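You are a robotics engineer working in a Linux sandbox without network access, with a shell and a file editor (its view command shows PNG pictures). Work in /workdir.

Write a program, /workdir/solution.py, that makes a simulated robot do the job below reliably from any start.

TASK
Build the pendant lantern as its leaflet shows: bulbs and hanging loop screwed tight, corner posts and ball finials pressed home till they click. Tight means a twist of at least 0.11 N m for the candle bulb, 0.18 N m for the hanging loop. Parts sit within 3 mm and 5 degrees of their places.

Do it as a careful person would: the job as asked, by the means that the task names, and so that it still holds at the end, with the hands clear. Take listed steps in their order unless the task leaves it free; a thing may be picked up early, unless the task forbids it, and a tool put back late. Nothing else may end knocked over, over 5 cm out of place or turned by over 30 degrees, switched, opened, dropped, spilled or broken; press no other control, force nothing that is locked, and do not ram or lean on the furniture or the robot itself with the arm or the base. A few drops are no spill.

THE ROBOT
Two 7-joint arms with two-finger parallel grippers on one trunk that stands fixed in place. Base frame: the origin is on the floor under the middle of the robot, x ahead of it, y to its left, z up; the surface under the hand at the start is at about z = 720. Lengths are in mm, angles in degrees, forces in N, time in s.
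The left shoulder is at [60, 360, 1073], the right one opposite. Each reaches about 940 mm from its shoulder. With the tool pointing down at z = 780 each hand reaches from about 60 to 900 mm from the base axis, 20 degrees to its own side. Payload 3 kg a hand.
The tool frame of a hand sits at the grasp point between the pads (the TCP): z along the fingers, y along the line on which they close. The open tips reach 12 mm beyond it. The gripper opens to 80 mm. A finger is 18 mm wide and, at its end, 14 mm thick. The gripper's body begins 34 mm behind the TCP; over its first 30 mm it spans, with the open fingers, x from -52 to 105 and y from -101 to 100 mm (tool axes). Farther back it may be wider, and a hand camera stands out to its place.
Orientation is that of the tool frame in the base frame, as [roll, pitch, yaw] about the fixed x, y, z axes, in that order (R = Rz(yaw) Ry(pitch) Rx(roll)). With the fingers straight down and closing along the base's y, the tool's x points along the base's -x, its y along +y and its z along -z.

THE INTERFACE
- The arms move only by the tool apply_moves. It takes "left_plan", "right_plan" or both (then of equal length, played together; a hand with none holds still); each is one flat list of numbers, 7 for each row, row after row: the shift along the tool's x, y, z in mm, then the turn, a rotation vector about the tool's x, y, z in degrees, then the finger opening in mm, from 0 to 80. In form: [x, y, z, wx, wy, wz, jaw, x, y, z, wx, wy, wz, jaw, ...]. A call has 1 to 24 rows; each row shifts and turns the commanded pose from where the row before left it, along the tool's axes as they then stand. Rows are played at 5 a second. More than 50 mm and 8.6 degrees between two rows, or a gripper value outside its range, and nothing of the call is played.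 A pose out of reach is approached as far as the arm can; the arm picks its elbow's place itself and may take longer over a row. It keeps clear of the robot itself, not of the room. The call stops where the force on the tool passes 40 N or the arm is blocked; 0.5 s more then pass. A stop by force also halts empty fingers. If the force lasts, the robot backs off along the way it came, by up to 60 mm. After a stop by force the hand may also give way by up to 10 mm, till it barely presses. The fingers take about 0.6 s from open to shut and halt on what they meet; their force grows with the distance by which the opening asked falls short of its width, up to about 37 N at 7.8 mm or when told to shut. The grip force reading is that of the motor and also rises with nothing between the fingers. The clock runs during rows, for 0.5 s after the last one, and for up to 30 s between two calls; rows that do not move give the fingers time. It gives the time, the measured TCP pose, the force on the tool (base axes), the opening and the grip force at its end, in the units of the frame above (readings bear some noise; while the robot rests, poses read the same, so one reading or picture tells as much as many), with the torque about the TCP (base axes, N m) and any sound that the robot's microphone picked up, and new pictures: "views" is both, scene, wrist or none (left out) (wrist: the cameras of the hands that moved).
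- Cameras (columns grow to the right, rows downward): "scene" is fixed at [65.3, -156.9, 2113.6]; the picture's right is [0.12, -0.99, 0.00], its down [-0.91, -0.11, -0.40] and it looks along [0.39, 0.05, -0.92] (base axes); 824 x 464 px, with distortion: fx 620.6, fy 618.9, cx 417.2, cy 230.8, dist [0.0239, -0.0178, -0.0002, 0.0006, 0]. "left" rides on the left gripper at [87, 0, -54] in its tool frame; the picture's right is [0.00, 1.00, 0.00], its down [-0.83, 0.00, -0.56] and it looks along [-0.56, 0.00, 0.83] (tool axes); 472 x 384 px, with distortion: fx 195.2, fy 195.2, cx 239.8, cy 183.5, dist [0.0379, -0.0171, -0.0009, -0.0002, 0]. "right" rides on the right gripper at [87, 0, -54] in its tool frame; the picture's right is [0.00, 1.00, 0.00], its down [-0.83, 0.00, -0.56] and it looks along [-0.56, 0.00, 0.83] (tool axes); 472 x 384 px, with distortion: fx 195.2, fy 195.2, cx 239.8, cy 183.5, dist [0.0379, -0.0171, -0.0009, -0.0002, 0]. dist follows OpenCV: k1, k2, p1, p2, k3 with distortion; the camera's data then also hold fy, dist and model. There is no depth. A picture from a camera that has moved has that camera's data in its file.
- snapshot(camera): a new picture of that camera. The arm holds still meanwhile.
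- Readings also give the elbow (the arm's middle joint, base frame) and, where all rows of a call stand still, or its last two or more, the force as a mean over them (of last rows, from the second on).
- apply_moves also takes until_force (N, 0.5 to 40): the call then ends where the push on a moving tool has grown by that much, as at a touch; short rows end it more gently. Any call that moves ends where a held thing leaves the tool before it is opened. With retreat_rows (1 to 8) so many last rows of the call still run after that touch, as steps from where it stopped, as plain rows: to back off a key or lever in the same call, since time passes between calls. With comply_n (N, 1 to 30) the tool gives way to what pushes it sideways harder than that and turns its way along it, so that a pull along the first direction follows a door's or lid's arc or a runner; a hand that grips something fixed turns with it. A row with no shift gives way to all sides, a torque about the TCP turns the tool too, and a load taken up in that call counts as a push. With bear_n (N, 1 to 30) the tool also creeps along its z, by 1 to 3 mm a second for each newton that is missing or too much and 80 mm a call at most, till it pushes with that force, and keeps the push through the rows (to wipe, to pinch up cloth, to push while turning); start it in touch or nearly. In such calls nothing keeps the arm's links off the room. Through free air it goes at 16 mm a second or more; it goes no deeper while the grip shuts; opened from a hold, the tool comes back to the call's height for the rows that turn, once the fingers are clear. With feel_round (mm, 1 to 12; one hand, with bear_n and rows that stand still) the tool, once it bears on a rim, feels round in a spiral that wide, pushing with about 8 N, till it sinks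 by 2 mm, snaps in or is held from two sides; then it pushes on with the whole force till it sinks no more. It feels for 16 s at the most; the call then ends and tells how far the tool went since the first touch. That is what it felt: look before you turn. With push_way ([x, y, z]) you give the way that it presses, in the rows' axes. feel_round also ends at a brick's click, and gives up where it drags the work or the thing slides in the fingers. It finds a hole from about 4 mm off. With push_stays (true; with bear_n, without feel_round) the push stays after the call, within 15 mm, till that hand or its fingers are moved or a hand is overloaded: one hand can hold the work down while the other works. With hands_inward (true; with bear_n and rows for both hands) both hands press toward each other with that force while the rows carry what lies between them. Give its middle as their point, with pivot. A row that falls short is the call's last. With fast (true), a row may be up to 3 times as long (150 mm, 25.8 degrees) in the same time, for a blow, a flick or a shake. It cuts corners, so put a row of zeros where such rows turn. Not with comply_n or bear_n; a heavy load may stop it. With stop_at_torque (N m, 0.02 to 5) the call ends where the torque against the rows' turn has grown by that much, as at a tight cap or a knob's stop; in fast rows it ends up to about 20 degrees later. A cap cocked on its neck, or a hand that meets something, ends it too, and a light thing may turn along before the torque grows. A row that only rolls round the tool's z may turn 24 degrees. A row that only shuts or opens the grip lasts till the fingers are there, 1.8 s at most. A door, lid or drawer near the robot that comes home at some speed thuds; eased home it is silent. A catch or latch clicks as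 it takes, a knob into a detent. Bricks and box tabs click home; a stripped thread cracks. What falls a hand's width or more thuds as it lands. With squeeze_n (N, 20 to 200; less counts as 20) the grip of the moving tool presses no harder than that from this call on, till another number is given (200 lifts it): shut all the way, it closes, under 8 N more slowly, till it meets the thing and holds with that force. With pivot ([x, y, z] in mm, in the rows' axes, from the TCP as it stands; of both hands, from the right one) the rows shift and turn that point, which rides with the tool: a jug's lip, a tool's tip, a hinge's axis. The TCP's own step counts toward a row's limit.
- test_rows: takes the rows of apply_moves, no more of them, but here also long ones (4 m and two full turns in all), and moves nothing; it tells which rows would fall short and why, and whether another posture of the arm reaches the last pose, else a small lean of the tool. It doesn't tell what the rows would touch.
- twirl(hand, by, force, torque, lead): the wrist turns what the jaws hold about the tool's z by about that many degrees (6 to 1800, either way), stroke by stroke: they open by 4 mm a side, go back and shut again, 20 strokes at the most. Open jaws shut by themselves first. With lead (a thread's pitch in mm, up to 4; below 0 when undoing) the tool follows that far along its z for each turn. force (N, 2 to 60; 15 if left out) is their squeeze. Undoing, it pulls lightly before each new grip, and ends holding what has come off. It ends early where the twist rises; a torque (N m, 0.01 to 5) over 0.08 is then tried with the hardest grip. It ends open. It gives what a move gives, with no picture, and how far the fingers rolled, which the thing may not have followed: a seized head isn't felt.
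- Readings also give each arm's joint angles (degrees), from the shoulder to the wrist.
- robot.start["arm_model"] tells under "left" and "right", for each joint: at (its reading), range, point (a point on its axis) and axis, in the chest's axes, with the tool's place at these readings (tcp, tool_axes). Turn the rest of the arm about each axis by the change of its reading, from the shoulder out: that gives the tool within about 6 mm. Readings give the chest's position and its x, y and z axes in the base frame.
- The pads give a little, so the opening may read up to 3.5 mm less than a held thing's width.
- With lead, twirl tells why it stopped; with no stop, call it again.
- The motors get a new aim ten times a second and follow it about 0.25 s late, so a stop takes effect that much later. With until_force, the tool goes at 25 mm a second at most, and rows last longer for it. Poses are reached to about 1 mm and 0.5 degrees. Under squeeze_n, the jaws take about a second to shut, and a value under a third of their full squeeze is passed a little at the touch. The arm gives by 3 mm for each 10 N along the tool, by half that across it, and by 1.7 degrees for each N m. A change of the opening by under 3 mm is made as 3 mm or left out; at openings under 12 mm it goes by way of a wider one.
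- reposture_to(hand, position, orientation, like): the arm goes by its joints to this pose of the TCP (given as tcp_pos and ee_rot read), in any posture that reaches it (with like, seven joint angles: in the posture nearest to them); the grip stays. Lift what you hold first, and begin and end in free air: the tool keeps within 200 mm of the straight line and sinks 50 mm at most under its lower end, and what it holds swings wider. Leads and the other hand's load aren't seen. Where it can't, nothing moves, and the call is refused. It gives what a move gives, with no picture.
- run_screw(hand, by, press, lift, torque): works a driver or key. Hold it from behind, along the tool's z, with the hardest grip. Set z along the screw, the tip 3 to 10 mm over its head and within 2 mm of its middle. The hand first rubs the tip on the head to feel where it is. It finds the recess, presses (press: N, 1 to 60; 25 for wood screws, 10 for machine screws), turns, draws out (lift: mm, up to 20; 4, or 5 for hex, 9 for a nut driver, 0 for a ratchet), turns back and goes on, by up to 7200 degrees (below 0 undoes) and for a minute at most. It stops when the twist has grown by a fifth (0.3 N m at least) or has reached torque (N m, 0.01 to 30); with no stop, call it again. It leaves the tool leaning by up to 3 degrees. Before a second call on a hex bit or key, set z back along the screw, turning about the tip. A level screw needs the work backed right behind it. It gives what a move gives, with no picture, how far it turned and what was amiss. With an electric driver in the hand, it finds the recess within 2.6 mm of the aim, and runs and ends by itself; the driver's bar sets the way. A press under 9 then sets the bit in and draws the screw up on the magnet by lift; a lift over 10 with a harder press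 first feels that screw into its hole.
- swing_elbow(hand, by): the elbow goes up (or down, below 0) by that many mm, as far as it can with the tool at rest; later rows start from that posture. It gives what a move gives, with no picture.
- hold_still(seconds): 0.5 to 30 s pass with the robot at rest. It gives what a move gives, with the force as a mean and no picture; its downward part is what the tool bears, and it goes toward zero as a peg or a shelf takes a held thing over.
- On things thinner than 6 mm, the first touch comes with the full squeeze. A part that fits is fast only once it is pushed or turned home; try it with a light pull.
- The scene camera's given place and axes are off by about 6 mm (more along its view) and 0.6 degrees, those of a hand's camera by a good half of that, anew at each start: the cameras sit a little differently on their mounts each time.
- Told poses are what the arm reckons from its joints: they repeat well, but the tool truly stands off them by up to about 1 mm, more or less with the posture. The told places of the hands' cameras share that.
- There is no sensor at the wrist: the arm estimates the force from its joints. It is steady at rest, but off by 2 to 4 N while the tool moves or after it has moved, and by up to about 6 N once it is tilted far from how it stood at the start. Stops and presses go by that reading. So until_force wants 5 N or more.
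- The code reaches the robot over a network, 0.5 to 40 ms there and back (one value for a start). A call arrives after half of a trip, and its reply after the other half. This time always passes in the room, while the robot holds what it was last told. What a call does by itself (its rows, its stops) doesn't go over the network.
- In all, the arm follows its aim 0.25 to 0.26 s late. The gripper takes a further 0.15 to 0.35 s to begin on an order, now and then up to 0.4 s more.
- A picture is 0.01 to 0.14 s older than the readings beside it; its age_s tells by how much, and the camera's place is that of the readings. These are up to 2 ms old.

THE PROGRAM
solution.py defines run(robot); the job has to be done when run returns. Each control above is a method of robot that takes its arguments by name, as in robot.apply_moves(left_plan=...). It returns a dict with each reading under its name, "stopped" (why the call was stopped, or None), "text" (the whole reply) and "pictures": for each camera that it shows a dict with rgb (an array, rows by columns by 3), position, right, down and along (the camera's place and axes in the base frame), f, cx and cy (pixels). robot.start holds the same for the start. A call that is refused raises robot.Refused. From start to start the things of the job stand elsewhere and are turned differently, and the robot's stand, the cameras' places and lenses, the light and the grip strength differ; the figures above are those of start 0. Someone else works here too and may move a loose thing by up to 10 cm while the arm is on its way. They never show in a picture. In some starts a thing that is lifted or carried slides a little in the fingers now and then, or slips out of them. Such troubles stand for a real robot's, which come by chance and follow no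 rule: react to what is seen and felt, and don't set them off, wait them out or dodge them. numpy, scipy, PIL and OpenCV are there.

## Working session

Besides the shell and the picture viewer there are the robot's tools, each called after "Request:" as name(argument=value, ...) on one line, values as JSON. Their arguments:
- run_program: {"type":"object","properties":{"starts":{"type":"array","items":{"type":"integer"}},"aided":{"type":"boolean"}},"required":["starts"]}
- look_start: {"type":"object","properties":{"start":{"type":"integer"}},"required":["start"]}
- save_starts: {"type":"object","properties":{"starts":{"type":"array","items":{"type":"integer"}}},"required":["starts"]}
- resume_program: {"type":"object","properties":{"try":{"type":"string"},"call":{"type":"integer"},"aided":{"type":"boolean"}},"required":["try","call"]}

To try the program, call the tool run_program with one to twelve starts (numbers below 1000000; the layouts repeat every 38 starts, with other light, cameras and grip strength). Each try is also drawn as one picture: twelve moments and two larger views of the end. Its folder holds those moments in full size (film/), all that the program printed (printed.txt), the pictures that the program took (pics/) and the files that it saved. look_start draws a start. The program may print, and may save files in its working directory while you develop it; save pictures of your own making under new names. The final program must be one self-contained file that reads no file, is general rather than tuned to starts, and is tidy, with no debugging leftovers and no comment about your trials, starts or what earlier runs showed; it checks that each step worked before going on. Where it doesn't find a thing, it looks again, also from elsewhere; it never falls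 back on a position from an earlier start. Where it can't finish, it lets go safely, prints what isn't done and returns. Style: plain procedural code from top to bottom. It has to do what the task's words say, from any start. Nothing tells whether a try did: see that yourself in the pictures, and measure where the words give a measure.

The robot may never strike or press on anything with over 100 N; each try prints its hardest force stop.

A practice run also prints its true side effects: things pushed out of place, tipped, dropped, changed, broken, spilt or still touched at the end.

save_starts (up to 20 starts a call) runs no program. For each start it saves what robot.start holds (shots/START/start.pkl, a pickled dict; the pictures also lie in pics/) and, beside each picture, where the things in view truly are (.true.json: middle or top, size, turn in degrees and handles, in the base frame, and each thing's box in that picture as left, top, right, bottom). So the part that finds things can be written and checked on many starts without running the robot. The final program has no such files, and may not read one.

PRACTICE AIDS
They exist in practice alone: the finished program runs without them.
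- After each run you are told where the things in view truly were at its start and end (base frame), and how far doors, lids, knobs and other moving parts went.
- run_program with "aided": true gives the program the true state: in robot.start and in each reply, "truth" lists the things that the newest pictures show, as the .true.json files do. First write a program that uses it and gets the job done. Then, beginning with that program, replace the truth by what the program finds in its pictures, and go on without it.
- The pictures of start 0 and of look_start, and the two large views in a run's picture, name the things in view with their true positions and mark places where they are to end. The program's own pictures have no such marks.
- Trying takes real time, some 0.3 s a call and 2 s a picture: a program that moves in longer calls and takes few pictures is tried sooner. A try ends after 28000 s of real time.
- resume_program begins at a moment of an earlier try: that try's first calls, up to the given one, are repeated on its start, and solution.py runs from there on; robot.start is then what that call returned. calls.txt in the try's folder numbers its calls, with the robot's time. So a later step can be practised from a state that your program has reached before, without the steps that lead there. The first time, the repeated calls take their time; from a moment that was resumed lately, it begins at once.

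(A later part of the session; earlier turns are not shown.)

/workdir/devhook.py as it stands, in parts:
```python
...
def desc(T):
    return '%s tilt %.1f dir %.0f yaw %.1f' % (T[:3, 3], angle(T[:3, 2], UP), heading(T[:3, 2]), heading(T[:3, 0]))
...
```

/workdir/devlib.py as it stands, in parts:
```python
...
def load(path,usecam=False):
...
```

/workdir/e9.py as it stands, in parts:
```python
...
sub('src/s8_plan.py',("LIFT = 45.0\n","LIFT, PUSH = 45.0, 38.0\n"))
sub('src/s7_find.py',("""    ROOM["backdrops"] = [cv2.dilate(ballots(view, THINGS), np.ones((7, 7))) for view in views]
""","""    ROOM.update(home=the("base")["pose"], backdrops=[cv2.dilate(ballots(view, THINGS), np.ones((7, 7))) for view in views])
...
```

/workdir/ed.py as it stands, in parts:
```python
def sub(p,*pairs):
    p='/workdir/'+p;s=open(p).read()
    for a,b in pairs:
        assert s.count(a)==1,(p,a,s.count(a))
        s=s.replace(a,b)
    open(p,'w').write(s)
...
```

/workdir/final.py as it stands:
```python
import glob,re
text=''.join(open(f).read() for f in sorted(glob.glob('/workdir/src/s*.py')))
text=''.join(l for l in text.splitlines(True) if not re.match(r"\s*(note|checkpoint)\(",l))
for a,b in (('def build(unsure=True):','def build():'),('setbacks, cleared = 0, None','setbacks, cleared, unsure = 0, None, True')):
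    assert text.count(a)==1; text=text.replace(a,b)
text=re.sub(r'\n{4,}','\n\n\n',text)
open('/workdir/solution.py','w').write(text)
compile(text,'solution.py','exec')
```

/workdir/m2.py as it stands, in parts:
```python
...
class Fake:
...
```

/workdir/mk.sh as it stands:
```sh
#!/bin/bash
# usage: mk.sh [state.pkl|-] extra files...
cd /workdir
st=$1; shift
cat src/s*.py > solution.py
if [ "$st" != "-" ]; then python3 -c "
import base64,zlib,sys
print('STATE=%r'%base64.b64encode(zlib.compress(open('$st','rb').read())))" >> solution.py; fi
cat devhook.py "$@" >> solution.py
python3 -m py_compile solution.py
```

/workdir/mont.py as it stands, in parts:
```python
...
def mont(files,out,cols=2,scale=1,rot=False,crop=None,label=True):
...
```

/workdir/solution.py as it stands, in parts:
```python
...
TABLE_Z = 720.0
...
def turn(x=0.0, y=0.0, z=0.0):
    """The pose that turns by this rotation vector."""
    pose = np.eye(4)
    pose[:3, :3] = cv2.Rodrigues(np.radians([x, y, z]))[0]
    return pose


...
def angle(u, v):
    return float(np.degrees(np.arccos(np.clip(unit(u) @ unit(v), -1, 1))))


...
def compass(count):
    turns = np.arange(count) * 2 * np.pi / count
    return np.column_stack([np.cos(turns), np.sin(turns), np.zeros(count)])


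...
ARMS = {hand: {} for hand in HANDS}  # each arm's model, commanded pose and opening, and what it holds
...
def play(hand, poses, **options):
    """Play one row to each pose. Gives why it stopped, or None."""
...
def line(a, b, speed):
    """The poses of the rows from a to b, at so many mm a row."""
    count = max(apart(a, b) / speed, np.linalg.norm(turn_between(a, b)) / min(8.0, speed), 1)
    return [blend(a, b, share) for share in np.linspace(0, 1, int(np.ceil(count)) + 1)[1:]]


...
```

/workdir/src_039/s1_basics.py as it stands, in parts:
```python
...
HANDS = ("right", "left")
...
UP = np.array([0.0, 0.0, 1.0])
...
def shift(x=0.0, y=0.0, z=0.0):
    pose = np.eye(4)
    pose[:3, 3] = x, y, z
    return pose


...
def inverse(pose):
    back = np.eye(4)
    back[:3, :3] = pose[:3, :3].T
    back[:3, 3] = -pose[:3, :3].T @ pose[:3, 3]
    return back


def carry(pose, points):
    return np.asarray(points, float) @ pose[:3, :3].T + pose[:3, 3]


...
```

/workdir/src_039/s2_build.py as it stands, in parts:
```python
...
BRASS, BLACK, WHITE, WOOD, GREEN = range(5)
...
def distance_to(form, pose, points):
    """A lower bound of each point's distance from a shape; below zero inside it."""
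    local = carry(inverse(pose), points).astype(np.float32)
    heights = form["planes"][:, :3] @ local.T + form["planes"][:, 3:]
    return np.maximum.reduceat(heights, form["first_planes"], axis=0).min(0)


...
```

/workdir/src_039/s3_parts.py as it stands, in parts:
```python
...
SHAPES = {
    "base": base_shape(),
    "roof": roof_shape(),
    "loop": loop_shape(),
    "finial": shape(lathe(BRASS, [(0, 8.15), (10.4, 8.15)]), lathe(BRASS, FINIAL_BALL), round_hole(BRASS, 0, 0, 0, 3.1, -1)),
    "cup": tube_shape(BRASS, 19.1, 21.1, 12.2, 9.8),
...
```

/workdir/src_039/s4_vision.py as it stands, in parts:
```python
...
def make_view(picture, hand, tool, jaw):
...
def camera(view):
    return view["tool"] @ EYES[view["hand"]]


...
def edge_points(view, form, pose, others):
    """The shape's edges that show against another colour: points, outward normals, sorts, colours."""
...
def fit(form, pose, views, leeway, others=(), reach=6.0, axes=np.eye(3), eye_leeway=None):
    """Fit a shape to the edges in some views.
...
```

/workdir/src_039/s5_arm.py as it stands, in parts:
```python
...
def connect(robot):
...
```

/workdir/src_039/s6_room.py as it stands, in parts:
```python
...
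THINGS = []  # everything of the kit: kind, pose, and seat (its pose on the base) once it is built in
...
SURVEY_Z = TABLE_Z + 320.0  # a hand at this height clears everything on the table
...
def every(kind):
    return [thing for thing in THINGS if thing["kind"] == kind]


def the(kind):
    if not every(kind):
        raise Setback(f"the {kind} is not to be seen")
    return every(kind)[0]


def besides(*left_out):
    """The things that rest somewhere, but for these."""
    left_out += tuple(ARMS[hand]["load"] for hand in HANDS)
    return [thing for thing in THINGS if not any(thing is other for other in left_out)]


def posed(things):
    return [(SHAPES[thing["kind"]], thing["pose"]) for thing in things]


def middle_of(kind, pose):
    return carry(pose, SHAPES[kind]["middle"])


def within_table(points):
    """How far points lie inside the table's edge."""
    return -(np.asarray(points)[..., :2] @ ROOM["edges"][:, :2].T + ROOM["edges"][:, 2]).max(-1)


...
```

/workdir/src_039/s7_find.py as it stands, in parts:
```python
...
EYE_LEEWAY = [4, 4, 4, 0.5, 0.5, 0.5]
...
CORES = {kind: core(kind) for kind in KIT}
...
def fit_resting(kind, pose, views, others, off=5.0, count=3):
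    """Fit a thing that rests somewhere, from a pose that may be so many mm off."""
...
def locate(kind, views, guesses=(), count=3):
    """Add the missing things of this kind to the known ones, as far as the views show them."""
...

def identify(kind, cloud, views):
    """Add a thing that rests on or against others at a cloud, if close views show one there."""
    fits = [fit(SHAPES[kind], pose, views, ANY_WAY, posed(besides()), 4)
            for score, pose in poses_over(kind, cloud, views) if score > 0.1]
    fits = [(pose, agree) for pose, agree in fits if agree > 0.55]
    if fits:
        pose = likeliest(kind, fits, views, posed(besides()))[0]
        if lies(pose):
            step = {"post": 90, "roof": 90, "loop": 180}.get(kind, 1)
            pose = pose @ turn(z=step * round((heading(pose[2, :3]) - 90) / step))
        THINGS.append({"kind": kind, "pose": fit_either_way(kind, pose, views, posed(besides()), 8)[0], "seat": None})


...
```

View /workdir/v/a.png

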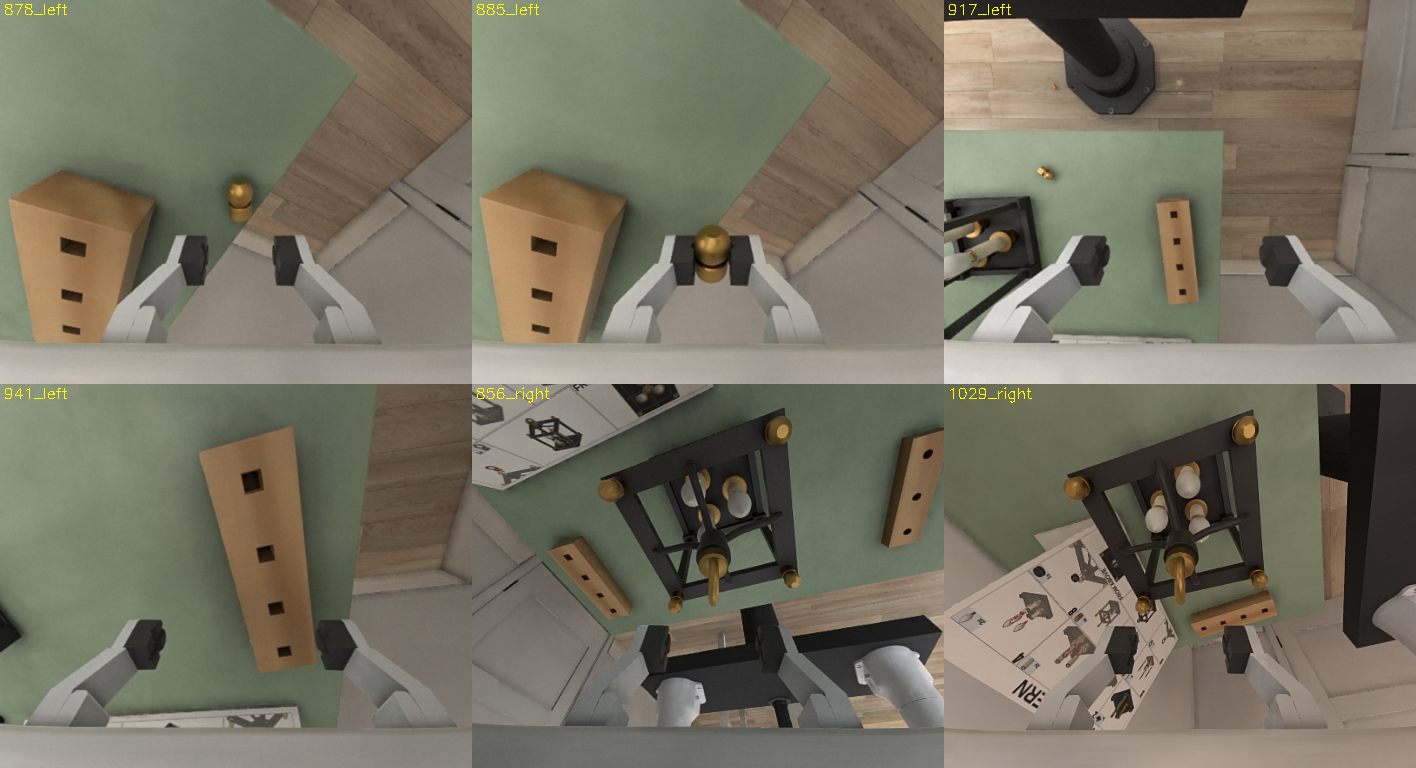

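```bash
cd /workdir && python3 - <<'E'
import glob,json,numpy as np
fs=sorted(glob.glob('runs/039_start26/pics/*.json'),key=lambda f:int(f.split('/')[-1].split('_')[0]))
snaps=[l.split() for l in open('runs/039_start26/calls.txt') if 'snapshot' in l]
fs=[f for f in fs if not f.split('/')[-1].startswith('000')]
prev=None
for f,s in zip(fs,snaps):
    if float(s[1])>1770:
        d=json.load(open(f)); a=np.array(d['along']); p=np.array(d['position'])
        scan=abs(a[1])<0.02 and 1110<p[2]<1130
        if scan and prev: continue
        prev=scan
        print(s[0],s[1],f.split('/')[-1][:-5],'SCAN' if scan else (p+190*a).round())
E
```

```text
878 1778.0 935_left [627. 341. 734.]
881 1781.8 938_left [624. 344. 734.]
884 1785.7 941_left [621. 341. 735.]
887 1789.5 944_left [623. 338. 734.]
890 1822.8 948_left [427.  51. 701.]
897 1831.3 955_left [428.  52. 700.]
901 1841.5 959_left [ 603. -114.  880.]
904 1843.3 962_left [ 603. -114.  880.]
907 1845.2 965_left [ 604. -113.  872.]
919 1866.4 977_left [557. -98. 896.]
926 1909.4 984_right SCAN
965 1957.7 1024_left [626. 340. 733.]
968 1961.6 1027_left [623. 343. 733.]
971 1965.4 1030_left [619. 340. 733.]
974 1969.2 1033_left [621. 336. 733.]
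981 2009.0 1040_right SCAN
1018 2053.9 1078_left [632. 342. 735.]
1021 2057.7 1081_left [629. 344. 734.]
1024 2061.5 1084_left [625. 343. 734.]
1027 2065.3 1087_left [627. 338. 735.]
1035 2106.9 1095_right SCAN
1072 2151.1 1133_left [629. 341. 734.]
1075 2154.9 1136_left [626. 343. 734.]
1078 2158.7 1139_left [622. 340. 734.]
1081 2162.5 1142_left [624. 337. 734.]
1088 2202.3 1149_right SCAN
1125 2247.3 1187_left [631. 341. 734.]
1128 2251.1 1190_left [629. 343. 734.]
1131 2254.9 1193_left [625. 342. 735.]
1134 2258.7 1196_left [626. 337. 734.]
1141 2298.5 1203_right SCAN
1178 2343.2 1240_left [632. 341. 736.]
1181 2347.0 1243_left [628. 345. 735.]
1184 2350.8 1246_left [625. 343. 735.]
1187 2354.6 1249_left [626. 339. 735.]
1201 2414.7 1264_right SCAN
1239 2461.0 1302_left [633. 341. 733.]
1242 2464.8 1305_left [629. 344. 734.]
1245 2468.6 1308_left [625. 342. 733.]
1248 2472.4 1311_left [627. 338. 734.]
```

```bash
cd /workdir && cat > m3.py <<'E'
from m2 import *
import json
def pic(run,name):
    d=json.load(open(f'runs/{run}/pics/{name}.json')); d['rgb']=cv2.imread(f'runs/{run}/pics/{name}.png')[:,:,::-1].copy()
    C=shift(*d['position']);C[:3,:3]=Rotation.from_matrix(np.column_stack([d['right'],d['down'],d['along']])).as_matrix()
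    N=shift(86.6,0,-54.4);s,k=0.5622,0.8270;N[:3,:3]=Rotation.from_matrix(np.column_stack([[0,1,0],[-k,0,-s],[-s,0,k]])).as_matrix()
    v=make_view(d,name.split('_')[1],C@inverse(N),80.);v['rgb']=d['rgb'];return v
def names(run): return [n for n in sorted((f.split('/')[-1][:-5] for f in glob.glob(f'runs/{run}/pics/*.json')),key=lambda n:int(n.split('_')[0])) if not n.startswith('000')]
E
cat > t.py <<'E'
from m3 import *
run='039_start26'; N=names(run); connect(Fake(0))
V=[pic(run,n) for n in N[:12]]
locate('base',V,count=1); b=the('base')
for hand, off in zip(HANDS, (5, 0)):
    b["pose"], _ = fit(SHAPES["base"], b["pose"], [v for v in V if v["hand"] == hand],[off, off, 0, 0, 0, off], reach=8, eye_leeway=EYE_LEEWAY)
for k in ('roof','block','rack'): locate(k,V)
print([(t['kind'],desc(t['pose'])) for t in THINGS])
ims=[]
for first in ('935_left','1024_left','1078_left','1240_left'):
    i=N.index(first); C=[pic(run,n) for n in N[i:i+4]]
    r=the('rack'); r['pose'],a=fit_resting('rack',r['pose'],C,[],4)
    c=carry(camera(C[0]),190*UP); cloud=c+np.random.default_rng(0).normal(size=(200,3))*(40,12,8)
    n=len(THINGS); identify('finial',cloud,C)
    if len(THINGS)>n:
        t=THINGS.pop(); P=carry(t['pose'],CORES['finial'])
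        print(first,desc(t['pose']),(distance_to(SHAPES['rack'],r['pose'],P)<0).mean(),[len(edge_points(v,SHAPES['finial'],t['pose'],posed(besides()))) for v in C])
    else: print(first,None)
    ims.append((C[len(ims)]['colours'][...,[GREEN,WOOD,BRASS]]*255).astype(np.uint8))
mont(ims,'v/a.png',cols=4,scale=.7)
E
python3 t.py
```

```text
[('base', '[604.31 -21.37 720.  ] tilt 0.0 dir -103 yaw 2.2'), ('roof', '[704.1  190.04 720.  ] tilt 0.0 dir -25 yaw 178.1'), ('block', '[ 603.18 -318.16  720.  ] tilt 0.0 dir 146 yaw 0.0'), ('rack', '[629.97 368.56 720.  ] tilt 0.0 dir -81 yaw 5.9')]
935_left [580.86 334.23 727.99] tilt 90.5 dir -175 yaw -85.3 0.6666666666666666 [16, 0, 0, 18]
1024_left [599.39 336.36 727.35] tilt 92.6 dir -176 yaw -85.8 0.6866666666666666 [16, 0, 0, 17]
1078_left [610.87 365.18 755.98] tilt 159.9 dir -174 yaw -149.6 0.9933333333333333 [7, 1, 0, 1]
1240_left [586.53 335.15 726.47] tilt 86.8 dir -174 yaw -83.8 0.6733333333333333 [17, 0, 0, 21]
```

View /workdir/v/a.png

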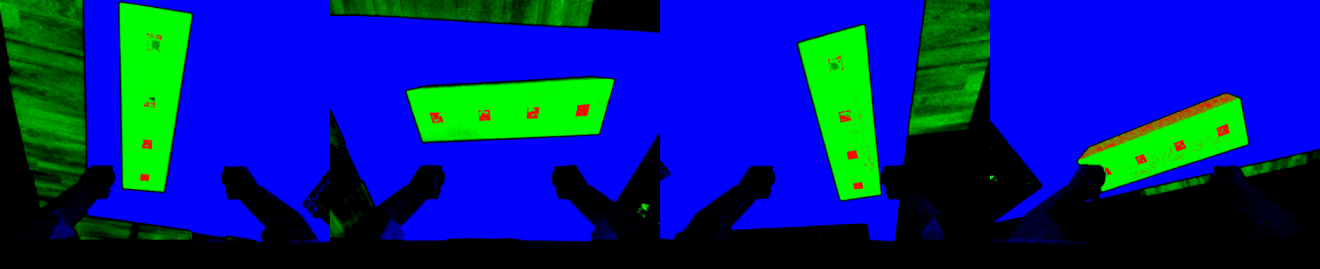

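```bash
cd /workdir && python3 - <<'E'
from ed import *
sub('src/s7_find.py',('def identify(kind, cloud, views):','''def buried(kind, pose):
    """Whether a pose would put a thing inside the wood of the rack or the block."""
    points = carry(pose, CORES[kind])
    return any((distance_to(form, at, points) < -2).mean() > 0.25 for form, at in posed(every("rack") + every("block")))


def identify(kind, cloud, views):'''),
('for pose, agree in fits if agree > 0.55]','for pose, agree in fits if agree > 0.55 and not buried(kind, pose)]'))
E
python3 t.py
```

```text
[('base', '[604.31 -21.37 720.  ] tilt 0.0 dir -103 yaw 2.2'), ('roof', '[704.1  190.04 720.  ] tilt 0.0 dir -25 yaw 178.1'), ('block', '[ 603.18 -318.16  720.  ] tilt 0.0 dir 146 yaw 0.0'), ('rack', '[629.97 368.56 720.  ] tilt 0.0 dir -81 yaw 5.9')]
935_left None
1024_left None
1078_left None
1240_left None
```

```bash
cd /workdir && cat slips.py | head -30; python3 slips.py 30 31 32 33 36 38 2>&1 | cut -c1-200 | tail -50
```

```text
import re,glob,sys
import numpy as np
for d in sorted(sum((glob.glob('runs/%03d_*'%int(r)) for r in sys.argv[1:]),[])):
    L=open(d+'/trace.txt').read().split('\n');last=None;t0=None;out=[];base=None
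    for l in L:
        m=re.match(r'#(\d+) t(\d+) \w \S+ +(\{.*?\})? *\[([^\]]*)\].* w ([\d.]+) ([\d.]+)',l)
        if l.startswith('PLAN'): t0=None;plan=l;goal=np.array(l.split(' to [')[1].split(']')[0].split(),float)
        if m:
            last=m
            if t0 is None and m[3] and 'squeeze' in m[3] and float(m[6])>15: t0=int(m[2]);p0=np.array(m[4].split(),float)
        if l.startswith('SETBACK') and 'slipped' in l:
            p=np.array(last[4].split(),float)
            out.append('%s #%s +%ds h%d d%d g%d'%(l.split()[2],last[1],int(last[2])-t0,p[2]-720,np.linalg.norm((p-p0)[:2]),np.linalg.norm((p-goal)[:2])))
    if out: print(d[5:],'; '.join(out))
030_start10 post #592 +6s h222 d136 g172
030_start11 cup #118 +3s h88 d0 g245
030_start15 finial #576 +1s h59 d0 g305; finial #754 +7s h196 d19 g92
030_start18 post #460 +7s h220 d233 g276; post #869 +106s h244 d111 g363
030_start19 post #713 +83s h211 d406 g1
030_start8 post #477 +71s h376 d4 g436
030_start9 post #537 +5s h222 d158 g255
032_start18 finial #705 +2s h59 d0 g129; collar #839 +5s h128 d26 g174; loop #968 +9s h116 d218 g167
032_start19 post #518 +2s h219 d1 g358; finial #631 +9s h164 d1 g356; finial #686 +7s h257 d1 g258
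032_start8 finial #601 +2s h60 d0 g295; loop #788 +2s h61 d1 g100
032_start9 post #540 +7s h221 d270 g124
033_start0 finial #776 +1s h49 d0 g290
033_start19 finial #763 +7s h135 d0 g200
033_start2 cup #79 +2s h57 d0 g287; sleeve #246 +5s h151 d0 g260; finial #747 +21s h259 d289 g93; collar #916 +2s h58 d0 g206
033_start48 loop #771 +7s h160 d50 g230
036_start38 post #555 +5s h220 d212 g267; finial #714 +9s h220 d0 g381
036_start40 cup #146 +5s h24 d0 g471; finial #687 +19s h258 d195 g189
036_start45 loop #765 +1s h48 d0 g323; loop #817 +1s h53 d0 g325; loop #868 +1s h48 d0 g323
036_start47 loop #251 +4s h37 d0 g268; post #538 +8s h220 d242 g56
036_start50 cup #109 +5s h24 d0 g220; finial #630 +7s h165 d26 g316
038_start54 cup #95 +8s h362 d384 g712; finial #961 +14s h257 d43 g211
038_start81 roof #619 +9s h358 d823 g602
038_start83 finial #758 +9s h118 d60 g158; finial #815 +7s h360 d689 g598
038_start85 collar #846 +8s h158 d18 g165
```

```bash
cd /workdir && cat mkres.py && python3 mkres.py 36 47 602 && grep -c "^STATE=" solution.py
```

```text
# mkres.py RUN START N [extra.py...]: solution.py that resumes from a checkpoint, with backdrops rebuilt
import sys,subprocess
exec(open('m2.py').read())
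run,s,n=map(int,sys.argv[1:4]);d='/workdir/runs/%03d_start%d'%(run,s)
S=pickle.load(open(f'{d}/state_{n}.pkl','rb'))
if 'backdrops' not in S['ROOM']:
    run=int(os.environ.get('ORIG',run));d='/workdir/runs/%03d_start%d'%(run,s)
    first=min(int(l.split()[1]) for l in open(d+'/trace.txt') if l.startswith('CHECKPOINT'))
    R=[r for r in recs(run,s) if r['tag']<=first and r['who'][-1]=='scan'][-12:]
    V=[one(r) for r in R];st(run,s,first)
    S['ROOM']['backdrops']=[cv2.dilate(ballots(v,THINGS),np.ones((7,7))) for v in V]
S['ROOM'].setdefault('home',[t for t in S['THINGS'] if t['kind']=='base'][0]['pose']);S['ROOM']['backdrops']=[np.asarray(b)>=0.2 for b in S['ROOM']['backdrops']]
pickle.dump(S,open('/tmp/res.pkl','wb'))
subprocess.run(['./mk.sh','/tmp/res.pkl']+sys.argv[4:])
1
```

Request:
resume_program(try="036_start47", call=602, aided=true)

```text
start 47: the program ran to its end; ended at 2161 s after 395 calls; force stops 0; side effects: none; picture: runs/040_start47/film.png
truly, at the start (base frame, mm): lantern base middle [725.0, -4.0, 765.0], turned -81.0 degrees; drip cup middle [553.0, -22.0, 726.0], turned -179.0 degrees; candle sleeve middle [691.0, -231.0, 747.0], turned 180.0 degrees; drip cup middle [878.0, -206.0, 726.0], turned 178.0 degrees; candle sleeve middle [647.0, -155.0, 747.0], turned 9.0 degrees; drip cup middle [609.0, -250.0, 726.0], turned -135.0 degrees; candle sleeve middle [714.0, -411.0, 747.0], turned 85.0 degrees; lantern roof middle [801.0, 215.0, 756.0], turned -88.0 degrees; crown collar middle [701.0, -154.0, 726.0], turned -19.0 degrees; candle bulb middle [811.0, -200.0, 736.0], turned -60.0 degrees; candle bulb middle [745.0, -178.0, 736.0], turned -71.0 degrees; candle bulb middle [773.0, -443.0, 736.0],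 turned -94.0 degrees; corner post middle [675.0, 363.0, 825.0], turned -81.0 degrees; ball finial middle [526.0, 278.0, 729.0], turned 40.0 degrees; corner post middle [730.0, 372.0, 825.0], turned -81.0 degrees; ball finial middle [579.0, -127.0, 729.0], turned 32.0 degrees
truly, at the end (base frame, mm): lantern base middle [724.0, -5.0, 765.0], turned -81.0 degrees; drip cup middle [760.0, 1.0, 748.0], turned 175.0 degrees; candle sleeve middle [760.0, 0.0, 781.0], turned 175.0 degrees; drip cup middle [701.0, 24.0, 748.0], turned 144.0 degrees; candle sleeve middle [710.0, -40.0, 781.0], turned 4.0 degrees; drip cup middle [711.0, -39.0, 748.0], turned -140.0 degrees; candle sleeve middle [699.0, 24.0, 781.0], turned 79.0 degrees; lantern roof middle [723.0, -5.0, 939.0], turned -81.0 degrees; crown collar middle [723.0, -5.0, 961.0], turned -24.0 degrees; candle bulb middle [700.0, 24.0, 837.0], turned 170.0 degrees; candle bulb middle [710.0, -40.0, 837.0], turned -71.0 degrees; candle bulb middle [760.0, 1.0, 837.0], turned -54.0 degrees; corner post middle [807.0, -65.0, 826.0], turned -80.0 degrees; ball finial middle [807.0, -65.0, 928.0], turned -96.0 degrees; corner post middle [640.0, 55.0, 826.0], turned 10.0 degrees; ball finial middle [640.0, 55.0, 928.0], turned 130.0 degrees
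The lantern is built.
```

```bash
cd /workdir && python3 mkres.py 36 41 384 && grep -c "^STATE=" solution.py
```

```text
1
```

Request:
resume_program(try="036_start41", call=384, aided=true)

```text
start 41: the program ran to its end; ended at 2122 s after 635 calls; force stops 0; side effects: none; picture: runs/041_start41/film.png
truly, at the start (base frame, mm): lantern base middle [701.0, -58.0, 765.0], turned 89.0 degrees; drip cup middle [667.0, -227.0, 726.0], turned 23.0 degrees; candle sleeve middle [553.0, -353.0, 747.0], turned 7.0 degrees; drip cup middle [575.0, -164.0, 726.0], turned -176.0 degrees; candle sleeve middle [546.0, 35.0, 747.0], turned 62.0 degrees; drip cup middle [832.0, 28.0, 726.0], turned -72.0 degrees; candle sleeve middle [824.0, -146.0, 747.0], turned 77.0 degrees; lantern roof middle [779.0, 173.0, 756.0], turned -90.0 degrees; crown collar middle [619.0, -298.0, 726.0], turned 50.0 degrees; candle bulb middle [689.0, -433.0, 736.0], turned 78.0 degrees; candle bulb middle [901.0, -283.0, 736.0], turned -84.0 degrees; candle bulb middle [544.0, -263.0, 736.0], turned 151.0 degrees; corner post middle [586.0, 324.0, 825.0], turned -95.0 degrees; ball finial middle [555.0, -117.0, 729.0], turned -62.0 degrees; corner post middle [642.0, 319.0, 825.0], turned -95.0 degrees; ball finial middle [570.0, 135.0, 729.0], turned 141.0 degrees
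truly, at the end (base frame, mm): lantern base middle [700.0, -59.0, 765.0], turned 90.0 degrees; drip cup middle [718.0, -90.0, 748.0], turned 24.0 degrees; candle sleeve middle [717.0, -27.0, 781.0], turned 7.0 degrees; drip cup middle [718.0, -27.0, 748.0], turned -176.0 degrees; candle sleeve middle [719.0, -91.0, 781.0], turned 61.0 degrees; drip cup middle [662.0, -58.0, 748.0], turned -60.0 degrees; lantern roof middle [700.0, -59.0, 939.0], turned -91.0 degrees; crown collar middle [700.0, -59.0, 961.0], turned 49.0 degrees; candle bulb middle [718.0, -27.0, 837.0], turned 160.0 degrees; candle bulb middle [663.0, -59.0, 837.0], turned 174.0 degrees; candle bulb middle [718.0, -91.0, 837.0], turned -64.0 degrees; corner post middle [627.0, 15.0, 826.0], turned -90.0 degrees; ball finial middle [772.0, -132.0, 928.0], turned -121.0 degrees; corner post middle [626.0, -131.0, 826.0], turned -90.0 degrees; ball finial middle [626.0, -131.0, 928.0], turned -177.0 degrees; corner post middle [773.0, 14.0, 826.0], turned 90.0 degrees
The lantern is built.
```

```bash
cd /workdir && grep -h "^PLAN\|^PUSH\|leant" runs/040_start47/trace.txt | head -3 | sed 's/  */ /g' | cut -c1-170; grep -h "^PLAN loop\|^PUSH\|leant" runs/041_start41/trace.txt | sed 's/  */ /g' | cut -c1-170; ORIG=32 python3 mkres.py 35 19 889 && grep -c "^STATE=" solution.py
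```

```text
PLAN post left [767.9 112.3 736. ] tilt 89.9 dir 23 yaw 113.0 pick [-157. -0. 0.] to [580. 252.8 726. ] [-90. -0.1 -2.1]
PLAN post left [784.4 380.6 728. ] tilt 0.4 dir 30 yaw 8.7 pick [-171.3 -0.4 0.2] to [783.5 79.5 730. ] [-170.6 -0. -0. ]
PLAN post left [839.9 389.7 728. ] tilt 0.2 dir 37 yaw 7.8 pick [ 7.8 0.1 -0.1] to [661.5 -88.5 730. ] [ 9.5 -0. 0. ]
PLAN loop right [ 912.6 -137.7 734.8] tilt 103.5 dir -72 yaw 18.4 pick [198.4 35. 0. ] to [ 536.7 -370. 734.8] [-90. 35. -0.1]
PLAN loop right [ 536.7 -370. 734.8] tilt 103.6 dir 0 yaw 90.0 pick [ 0. 48.6 -0. ] to [698.9 -59.3 973.5] [ 74.7 -55. -0. ]
1
```

Request:
resume_program(try="035_start19", call=889, aided=true)

```text
start 19: the program ran to its end; ended at 2532 s after 311 calls; force stops 0; side effects: none; picture: runs/042_start19/film.png
truly, at the start (base frame, mm): lantern base middle [565.0, -121.0, 765.0], turned 99.0 degrees; drip cup middle [390.0, -399.0, 726.0], turned -144.0 degrees; candle sleeve middle [735.0, -189.0, 747.0], turned 19.0 degrees; drip cup middle [726.0, -405.0, 726.0], turned -70.0 degrees; candle sleeve middle [474.0, -532.0, 747.0], turned -60.0 degrees; drip cup middle [432.0, 30.0, 726.0], turned -7.0 degrees; candle sleeve middle [437.0, -332.0, 747.0], turned -139.0 degrees; lantern roof middle [590.0, 141.0, 756.0], turned -86.0 degrees; crown collar middle [364.0, -293.0, 726.0], turned 157.0 degrees; candle bulb middle [694.0, -259.0, 736.0], turned 81.0 degrees; candle bulb middle [385.0, -462.0, 735.0], turned -84.0 degrees; candle bulb middle [526.0, -304.0, 736.0], turned 93.0 degrees; corner post middle [532.0, 283.0, 825.0], turned -89.0 degrees; ball finial middle [719.0, 42.0, 729.0], turned 8.0 degrees; corner post middle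 [588.0, 284.0, 825.0], turned -89.0 degrees; ball finial middle [388.0, -178.0, 729.0], turned -89.0 degrees
truly, at the end (base frame, mm): lantern base middle [563.0, -122.0, 765.0], turned 99.0 degrees; drip cup middle [527.0, -127.0, 748.0], turned -153.0 degrees; candle sleeve middle [586.0, -151.0, 781.0], turned 9.0 degrees; drip cup middle [576.0, -88.0, 748.0], turned -76.0 degrees; candle sleeve middle [577.0, -87.0, 781.0], turned -66.0 degrees; drip cup middle [586.0, -150.0, 748.0], turned 2.0 degrees; candle sleeve middle [527.0, -127.0, 781.0], turned -129.0 degrees; lantern roof middle [563.0, -122.0, 939.0], turned -82.0 degrees; crown collar middle [563.0, -122.0, 961.0], turned -166.0 degrees; candle bulb middle [586.0, -151.0, 837.0], turned -28.0 degrees; candle bulb middle [526.0, -127.0, 837.0], turned -38.0 degrees; candle bulb middle [577.0, -87.0, 837.0], turned 139.0 degrees; corner post middle [646.0, -183.0, 826.0], turned -81.0 degrees; ball finial middle [624.0, -39.0, 928.0], turned 73.0 degrees; corner post middle [480.0, -60.0, 826.0], turned -82.0 degrees; ball finial middle [480.0, -60.0, 928.0], turned -42.0 degrees
Setback: it took a push to get at a finial.
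Setback: the finial slipped out of the fingers.
Setback: a finial is no longer where it was.
The lantern is built.
```

```bash
cd /workdir && grep -h "leant\|blocked" runs/04[0-2]_*/trace.txt | wc -l; grep twirl runs/042_start19/trace.txt | tail -3 | sed 's/  */ /g' | cut -c1-420; awk 'length>125 {print FILENAME": "FNR": "$0}' src/s*.py
```

```text
0
#1186 t2483 l twirl {'by': 178.0, 'force': 15, 'lead': 1.5, 'torque': 0.3} [ 563. -121.2 1010. ] [-179.6 -0. 0.3] F [-1.1 -0.8 0.1] w 13.7 0.0 q [ 16 34 35 86 -20 66 -124] {'fingers rolled': 178.0, 'strokes': 2}
#1190 t2504 l twirl {'by': 178.0, 'force': 15, 'lead': 1.5, 'torque': 0.3} [ 563.4 -121.1 1010.7] [-28. 0.2 0.2] F [-1.3 -1.6 0.2] w 13.7 0.0 q [34 30 12 86 -7 65 19] the twist at the wrist rose to the torque asked for {'fingers rolled': 22.0, 'strokes': 2}
#1193 t2520 l twirl {'by': 178.0, 'force': 15, 'lead': 1.5, 'torque': 0.3} [ 563.1 -120.9 1010.7] [-32.2 0.1 0.2] F [-1.5 -0.1 -0.3] w 13.7 0.1 q [34 30 12 86 -7 65 15] the twist at the wrist rose to the torque asked for {'fingers rolled': 2.0, 'strokes': 2}
src/s6_room.py: 165:         return all(measure(pose) >= min(wanted, *[least + np.linalg.norm((pose[:3, 3] - end) * growth) for end, least in limits])
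src/s6_room.py: 173:     for margin, brink in [(18.0, (130, 20, (0.25, 0.25, 0))), (12.0, (130, 25, 0)), (7.0, (-np.inf, 0, 0))][::1 if load else 2]:
src/s7_find.py: 31:     return abs(angle(pose[:3, 2], UP) - angle(rest[:3, 2], UP)) > 12 or middle_of(kind, pose)[2] > middle_of(kind, rest)[2] + 3
src/s7_find.py: 138:     covers = [sum((mark * paint(view, [(SHAPES[kind], pose)])).sum() for mark, view in zip(marks, views)) for pose, _ in fits]
src/s7_find.py: 166:         pose, agree = max((fit_either_way(kind, pose, views, others, count=count) for pose in poses), key=lambda pair: pair[1])
src/s7_find.py: 169:         if agree > 0.5 and within_table(middle) > -10 and all(np.linalg.norm(middle - middle_of(kind, at)) > 14 for at in taken):
src/s7_find.py: 283:     places = ([shift(*(poses[0][:2, 3] - base["pose"][:2, 3])) @ base["pose"] @ turn(z=degrees) for degrees in range(-40, 41, 10)]
src/s7_find.py: 328:         scores -= (np.maximum(tree.query(places)[0] - 0.5 * form["radius"], 0) + np.maximum(TABLE_Z - points[..., 2].min(1), 0)) / 20
src/s8_plan.py: 115:             tools = [tool_for(kind, end, grip) if end[2, 3] < TABLE_Z + 25 else end @ inverse(grip) for _, grip, _, end in pairs]
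src/s8_plan.py: 160:     worth = np.minimum(room, 50) - 0.05 * np.linalg.norm(grid - thing["pose"][:3, 3], axis=1) - 0.2 * np.maximum(far - 620, 0)
src/s8_plan.py: 203:     for height, side, yaw, lean in itertools.product(heights, (0, -0.35, 0.35), np.arange(0, 360, 22.5), (0, 30, 45, 58, -20)):
src/s9_job.py: 9: PECKS = np.vstack([np.zeros((1, 3)), 1.4 * compass(6)[[0, 3, 1, 4, 2, 5]], 2.8 * compass(12)[[0, 6, 1, 7, 11, 5, 2, 8, 10, 4, 3, 9]]])
src/s9_job.py: 217:         tools = [hand_pose(top, easy_yaw(hand, top) + yaw, lean) @ shift(5 * np.sign(lean), 0, -12) for yaw in range(-150, 151, 15)]
src/s9_job.py: 219:         detours = [(apart(ARMS[hand]["aim"], tool) + np.linalg.norm(turn_between(ARMS[hand]["aim"], tool))) / 800 for tool in tools]
src/s9_job.py: 321:     note('PLAN', thing["kind"], hand, desc(thing["pose"]), 'pick', hand_angles(hand, thing["pose"] @ inverse(grip)), 'to', end[:3, 3], hand_angles(hand, end @ inverse(grip)))
src/s9_job.py: 355:     """Free a thing that can't be gripped by a push of the shut fingers, if there is one. All then has to be looked for anew."""
src/s9_job.py: 542:         play(hand, line(ARMS[hand]["aim"], shift(z=max(SURVEY_Z - ARMS[hand]["aim"][2, 3], 0) + 2) @ ARMS[hand]["aim"], 30.0))
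```

```bash
cd /workdir && python3 - <<'E'
from ed import *
sub('src/s6_room.py',
('''        return all(measure(pose) >= min(wanted, *[least + np.linalg.norm((pose[:3, 3] - end) * growth) for end, least in limits])
                   for pose in poses)''',
'''        return all(measure(pose) >= min(wanted, *[least + np.linalg.norm((pose[:3, 3] - end) * growth)
                                                  for end, least in limits]) for pose in poses)'''),
('''    for margin, brink in [(18.0, (130, 20, (0.25, 0.25, 0))), (12.0, (130, 25, 0)), (7.0, (-np.inf, 0, 0))][::1 if load else 2]:''',
'''    demands = [(18.0, (130, 20, (0.25, 0.25, 0))), (12.0, (130, 25, 0)), (7.0, (-np.inf, 0, 0))]
    for margin, brink in demands if load else demands[::2]:'''))
sub('src/s7_find.py',
('''    return abs(angle(pose[:3, 2], UP) - angle(rest[:3, 2], UP)) > 12 or middle_of(kind, pose)[2] > middle_of(kind, rest)[2] + 3''',
'''    return (abs(angle(pose[:3, 2], UP) - angle(rest[:3, 2], UP)) > 12
            or middle_of(kind, pose)[2] > middle_of(kind, rest)[2] + 3)'''),
('''for mark, view in zip(marks, views)) for pose, _ in fits]''','''for mark, view in zip(marks, views))
              for pose, _ in fits]'''),
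('''count=count) for pose in poses), key=lambda pair: pair[1])''','''count=count) for pose in poses),
                          key=lambda pair: pair[1])'''),
('''        if agree > 0.5 and within_table(middle) > -10 and all(np.linalg.norm(middle - middle_of(kind, at)) > 14 for at in taken):''',
'''        new = all(np.linalg.norm(middle - middle_of(kind, at)) > 14 for at in taken)
        if new and agree > 0.5 and within_table(middle) > -10:'''),
('''@ turn(z=degrees) for degrees in range(-40, 41, 10)]
              for _, poses''','''@ turn(z=degrees)
               for degrees in range(-40, 41, 10)] for _, poses'''),
('''        scores -= (np.maximum(tree.query(places)[0] - 0.5 * form["radius"], 0) + np.maximum(TABLE_Z - points[..., 2].min(1), 0)) / 20''',
'''        outside, sunk = tree.query(places)[0] - 0.5 * form["radius"], TABLE_Z - points[..., 2].min(1)
        scores -= (np.maximum(outside, 0) + np.maximum(sunk, 0)) / 20'''))
sub('src/s8_plan.py',
('''else end @ inverse(grip) for _, grip, _, end in pairs]''','''else end @ inverse(grip)
                     for _, grip, _, end in pairs]'''),
('''    worth = np.minimum(room, 50) - 0.05 * np.linalg.norm(grid - thing["pose"][:3, 3], axis=1) - 0.2 * np.maximum(far - 620, 0)''',
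'''    trip = np.linalg.norm(grid - thing["pose"][:3, 3], axis=1)
    worth = np.minimum(room, 50) - 0.05 * trip - 0.2 * np.maximum(far - 620, 0)'''),
('''    for height, side, yaw, lean in itertools.product(heights, (0, -0.35, 0.35), np.arange(0, 360, 22.5), (0, 30, 45, 58, -20)):''',
'''    sides, yaws, leans = (0, -0.35, 0.35), np.arange(0, 360, 22.5), (0, 30, 45, 58, -20)
    for height, side, yaw, lean in itertools.product(heights, sides, yaws, leans):'''))
sub('src/s9_job.py',
('''1.4 * compass(6)[[0, 3, 1, 4, 2, 5]], 2.8 *''','''1.4 * compass(6)[[0, 3, 1, 4, 2, 5]],
                   2.8 *'''),
('''0, -12) for yaw in range(-150, 151, 15)]''','''0, -12)
                 for yaw in range(-150, 151, 15)]'''),
('''tool))) / 800 for tool in tools]''','''tool))) / 800
                   for tool in tools]'''),
('''"""Free a thing that can't be gripped by a push of the shut fingers, if there is one. All then has to be looked for anew."""''',
'''"""If a push of the shut fingers can free a thing for gripping, make it. All then has to be looked for anew."""'''),
('''        play(hand, line(ARMS[hand]["aim"], shift(z=max(SURVEY_Z - ARMS[hand]["aim"][2, 3], 0) + 2) @ ARMS[hand]["aim"], 30.0))''',
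'''        aim = ARMS[hand]["aim"]
        play(hand, line(aim, shift(z=max(SURVEY_Z - aim[2, 3], 0) + 2) @ aim, 30.0))'''))
E
./mk.sh - && python3 lint.py | grep -v "unused local"; python3 final.py && diff final_039.py solution.py | grep -c '^[<>]'; grep -n "note(\|checkpoint\|traceback\|pickle\|open(\|truth\|STATE" solution.py; tail -48 solution.py; cp solution.py final_043.py
```

```text
undefined restore STATE
unused {'core', 'skin', 'time'}
57
    for kind in filter(missing, STEPS):
        search(kind, views)


def build():
    """Work through the leaflet. After a setback, look the table over and try again."""
    setbacks, cleared, unsure = 0, None, True
    while setbacks < 7 and (unsure or to_do()):
        try:
            if unsure:
                look_over()
                unsure, cleared = False, None
            kind = to_do()[0]
            if cleared != kind and setbacks < 3:
                clear_ahead(kind)
                cleared = kind
            build_in(kind, open_places(kind))
            setbacks = 0
            FAILED.clear()
        except Setback as setback:
            print(f"Setback: {setback}.")
            setbacks, unsure = setbacks + 1, True


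def put_down_here(hand):
    """Lower what the hand holds till it touches, and let go."""
    if ARMS[hand]["load"]:
        lower(hand, shift(z=TABLE_Z + 14 - ARMS[hand]["aim"][2, 3]) @ ARMS[hand]["aim"], 4.0)
        let_go(hand, tool_pose(hand) @ ARMS[hand]["load"]["grip"])


def withdraw():
    """End with both hands empty and clear of the work, and tell what is not done."""
    for hand, action in itertools.product(HANDS, (free_hand, put_down_here, park)):
        try:
            action(hand)
        except Setback as setback:
            print(f"Setback: {setback}.")
    print(f"Not built in: {', '.join(to_do())}." if to_do() else "The lantern is built.")


def run(robot):
    connect(robot)
    for hand in HANDS:
        aim = ARMS[hand]["aim"]
        play(hand, line(aim, shift(z=max(SURVEY_Z - aim[2, 3], 0) + 2) @ aim, 30.0))
    build()
    withdraw()
```

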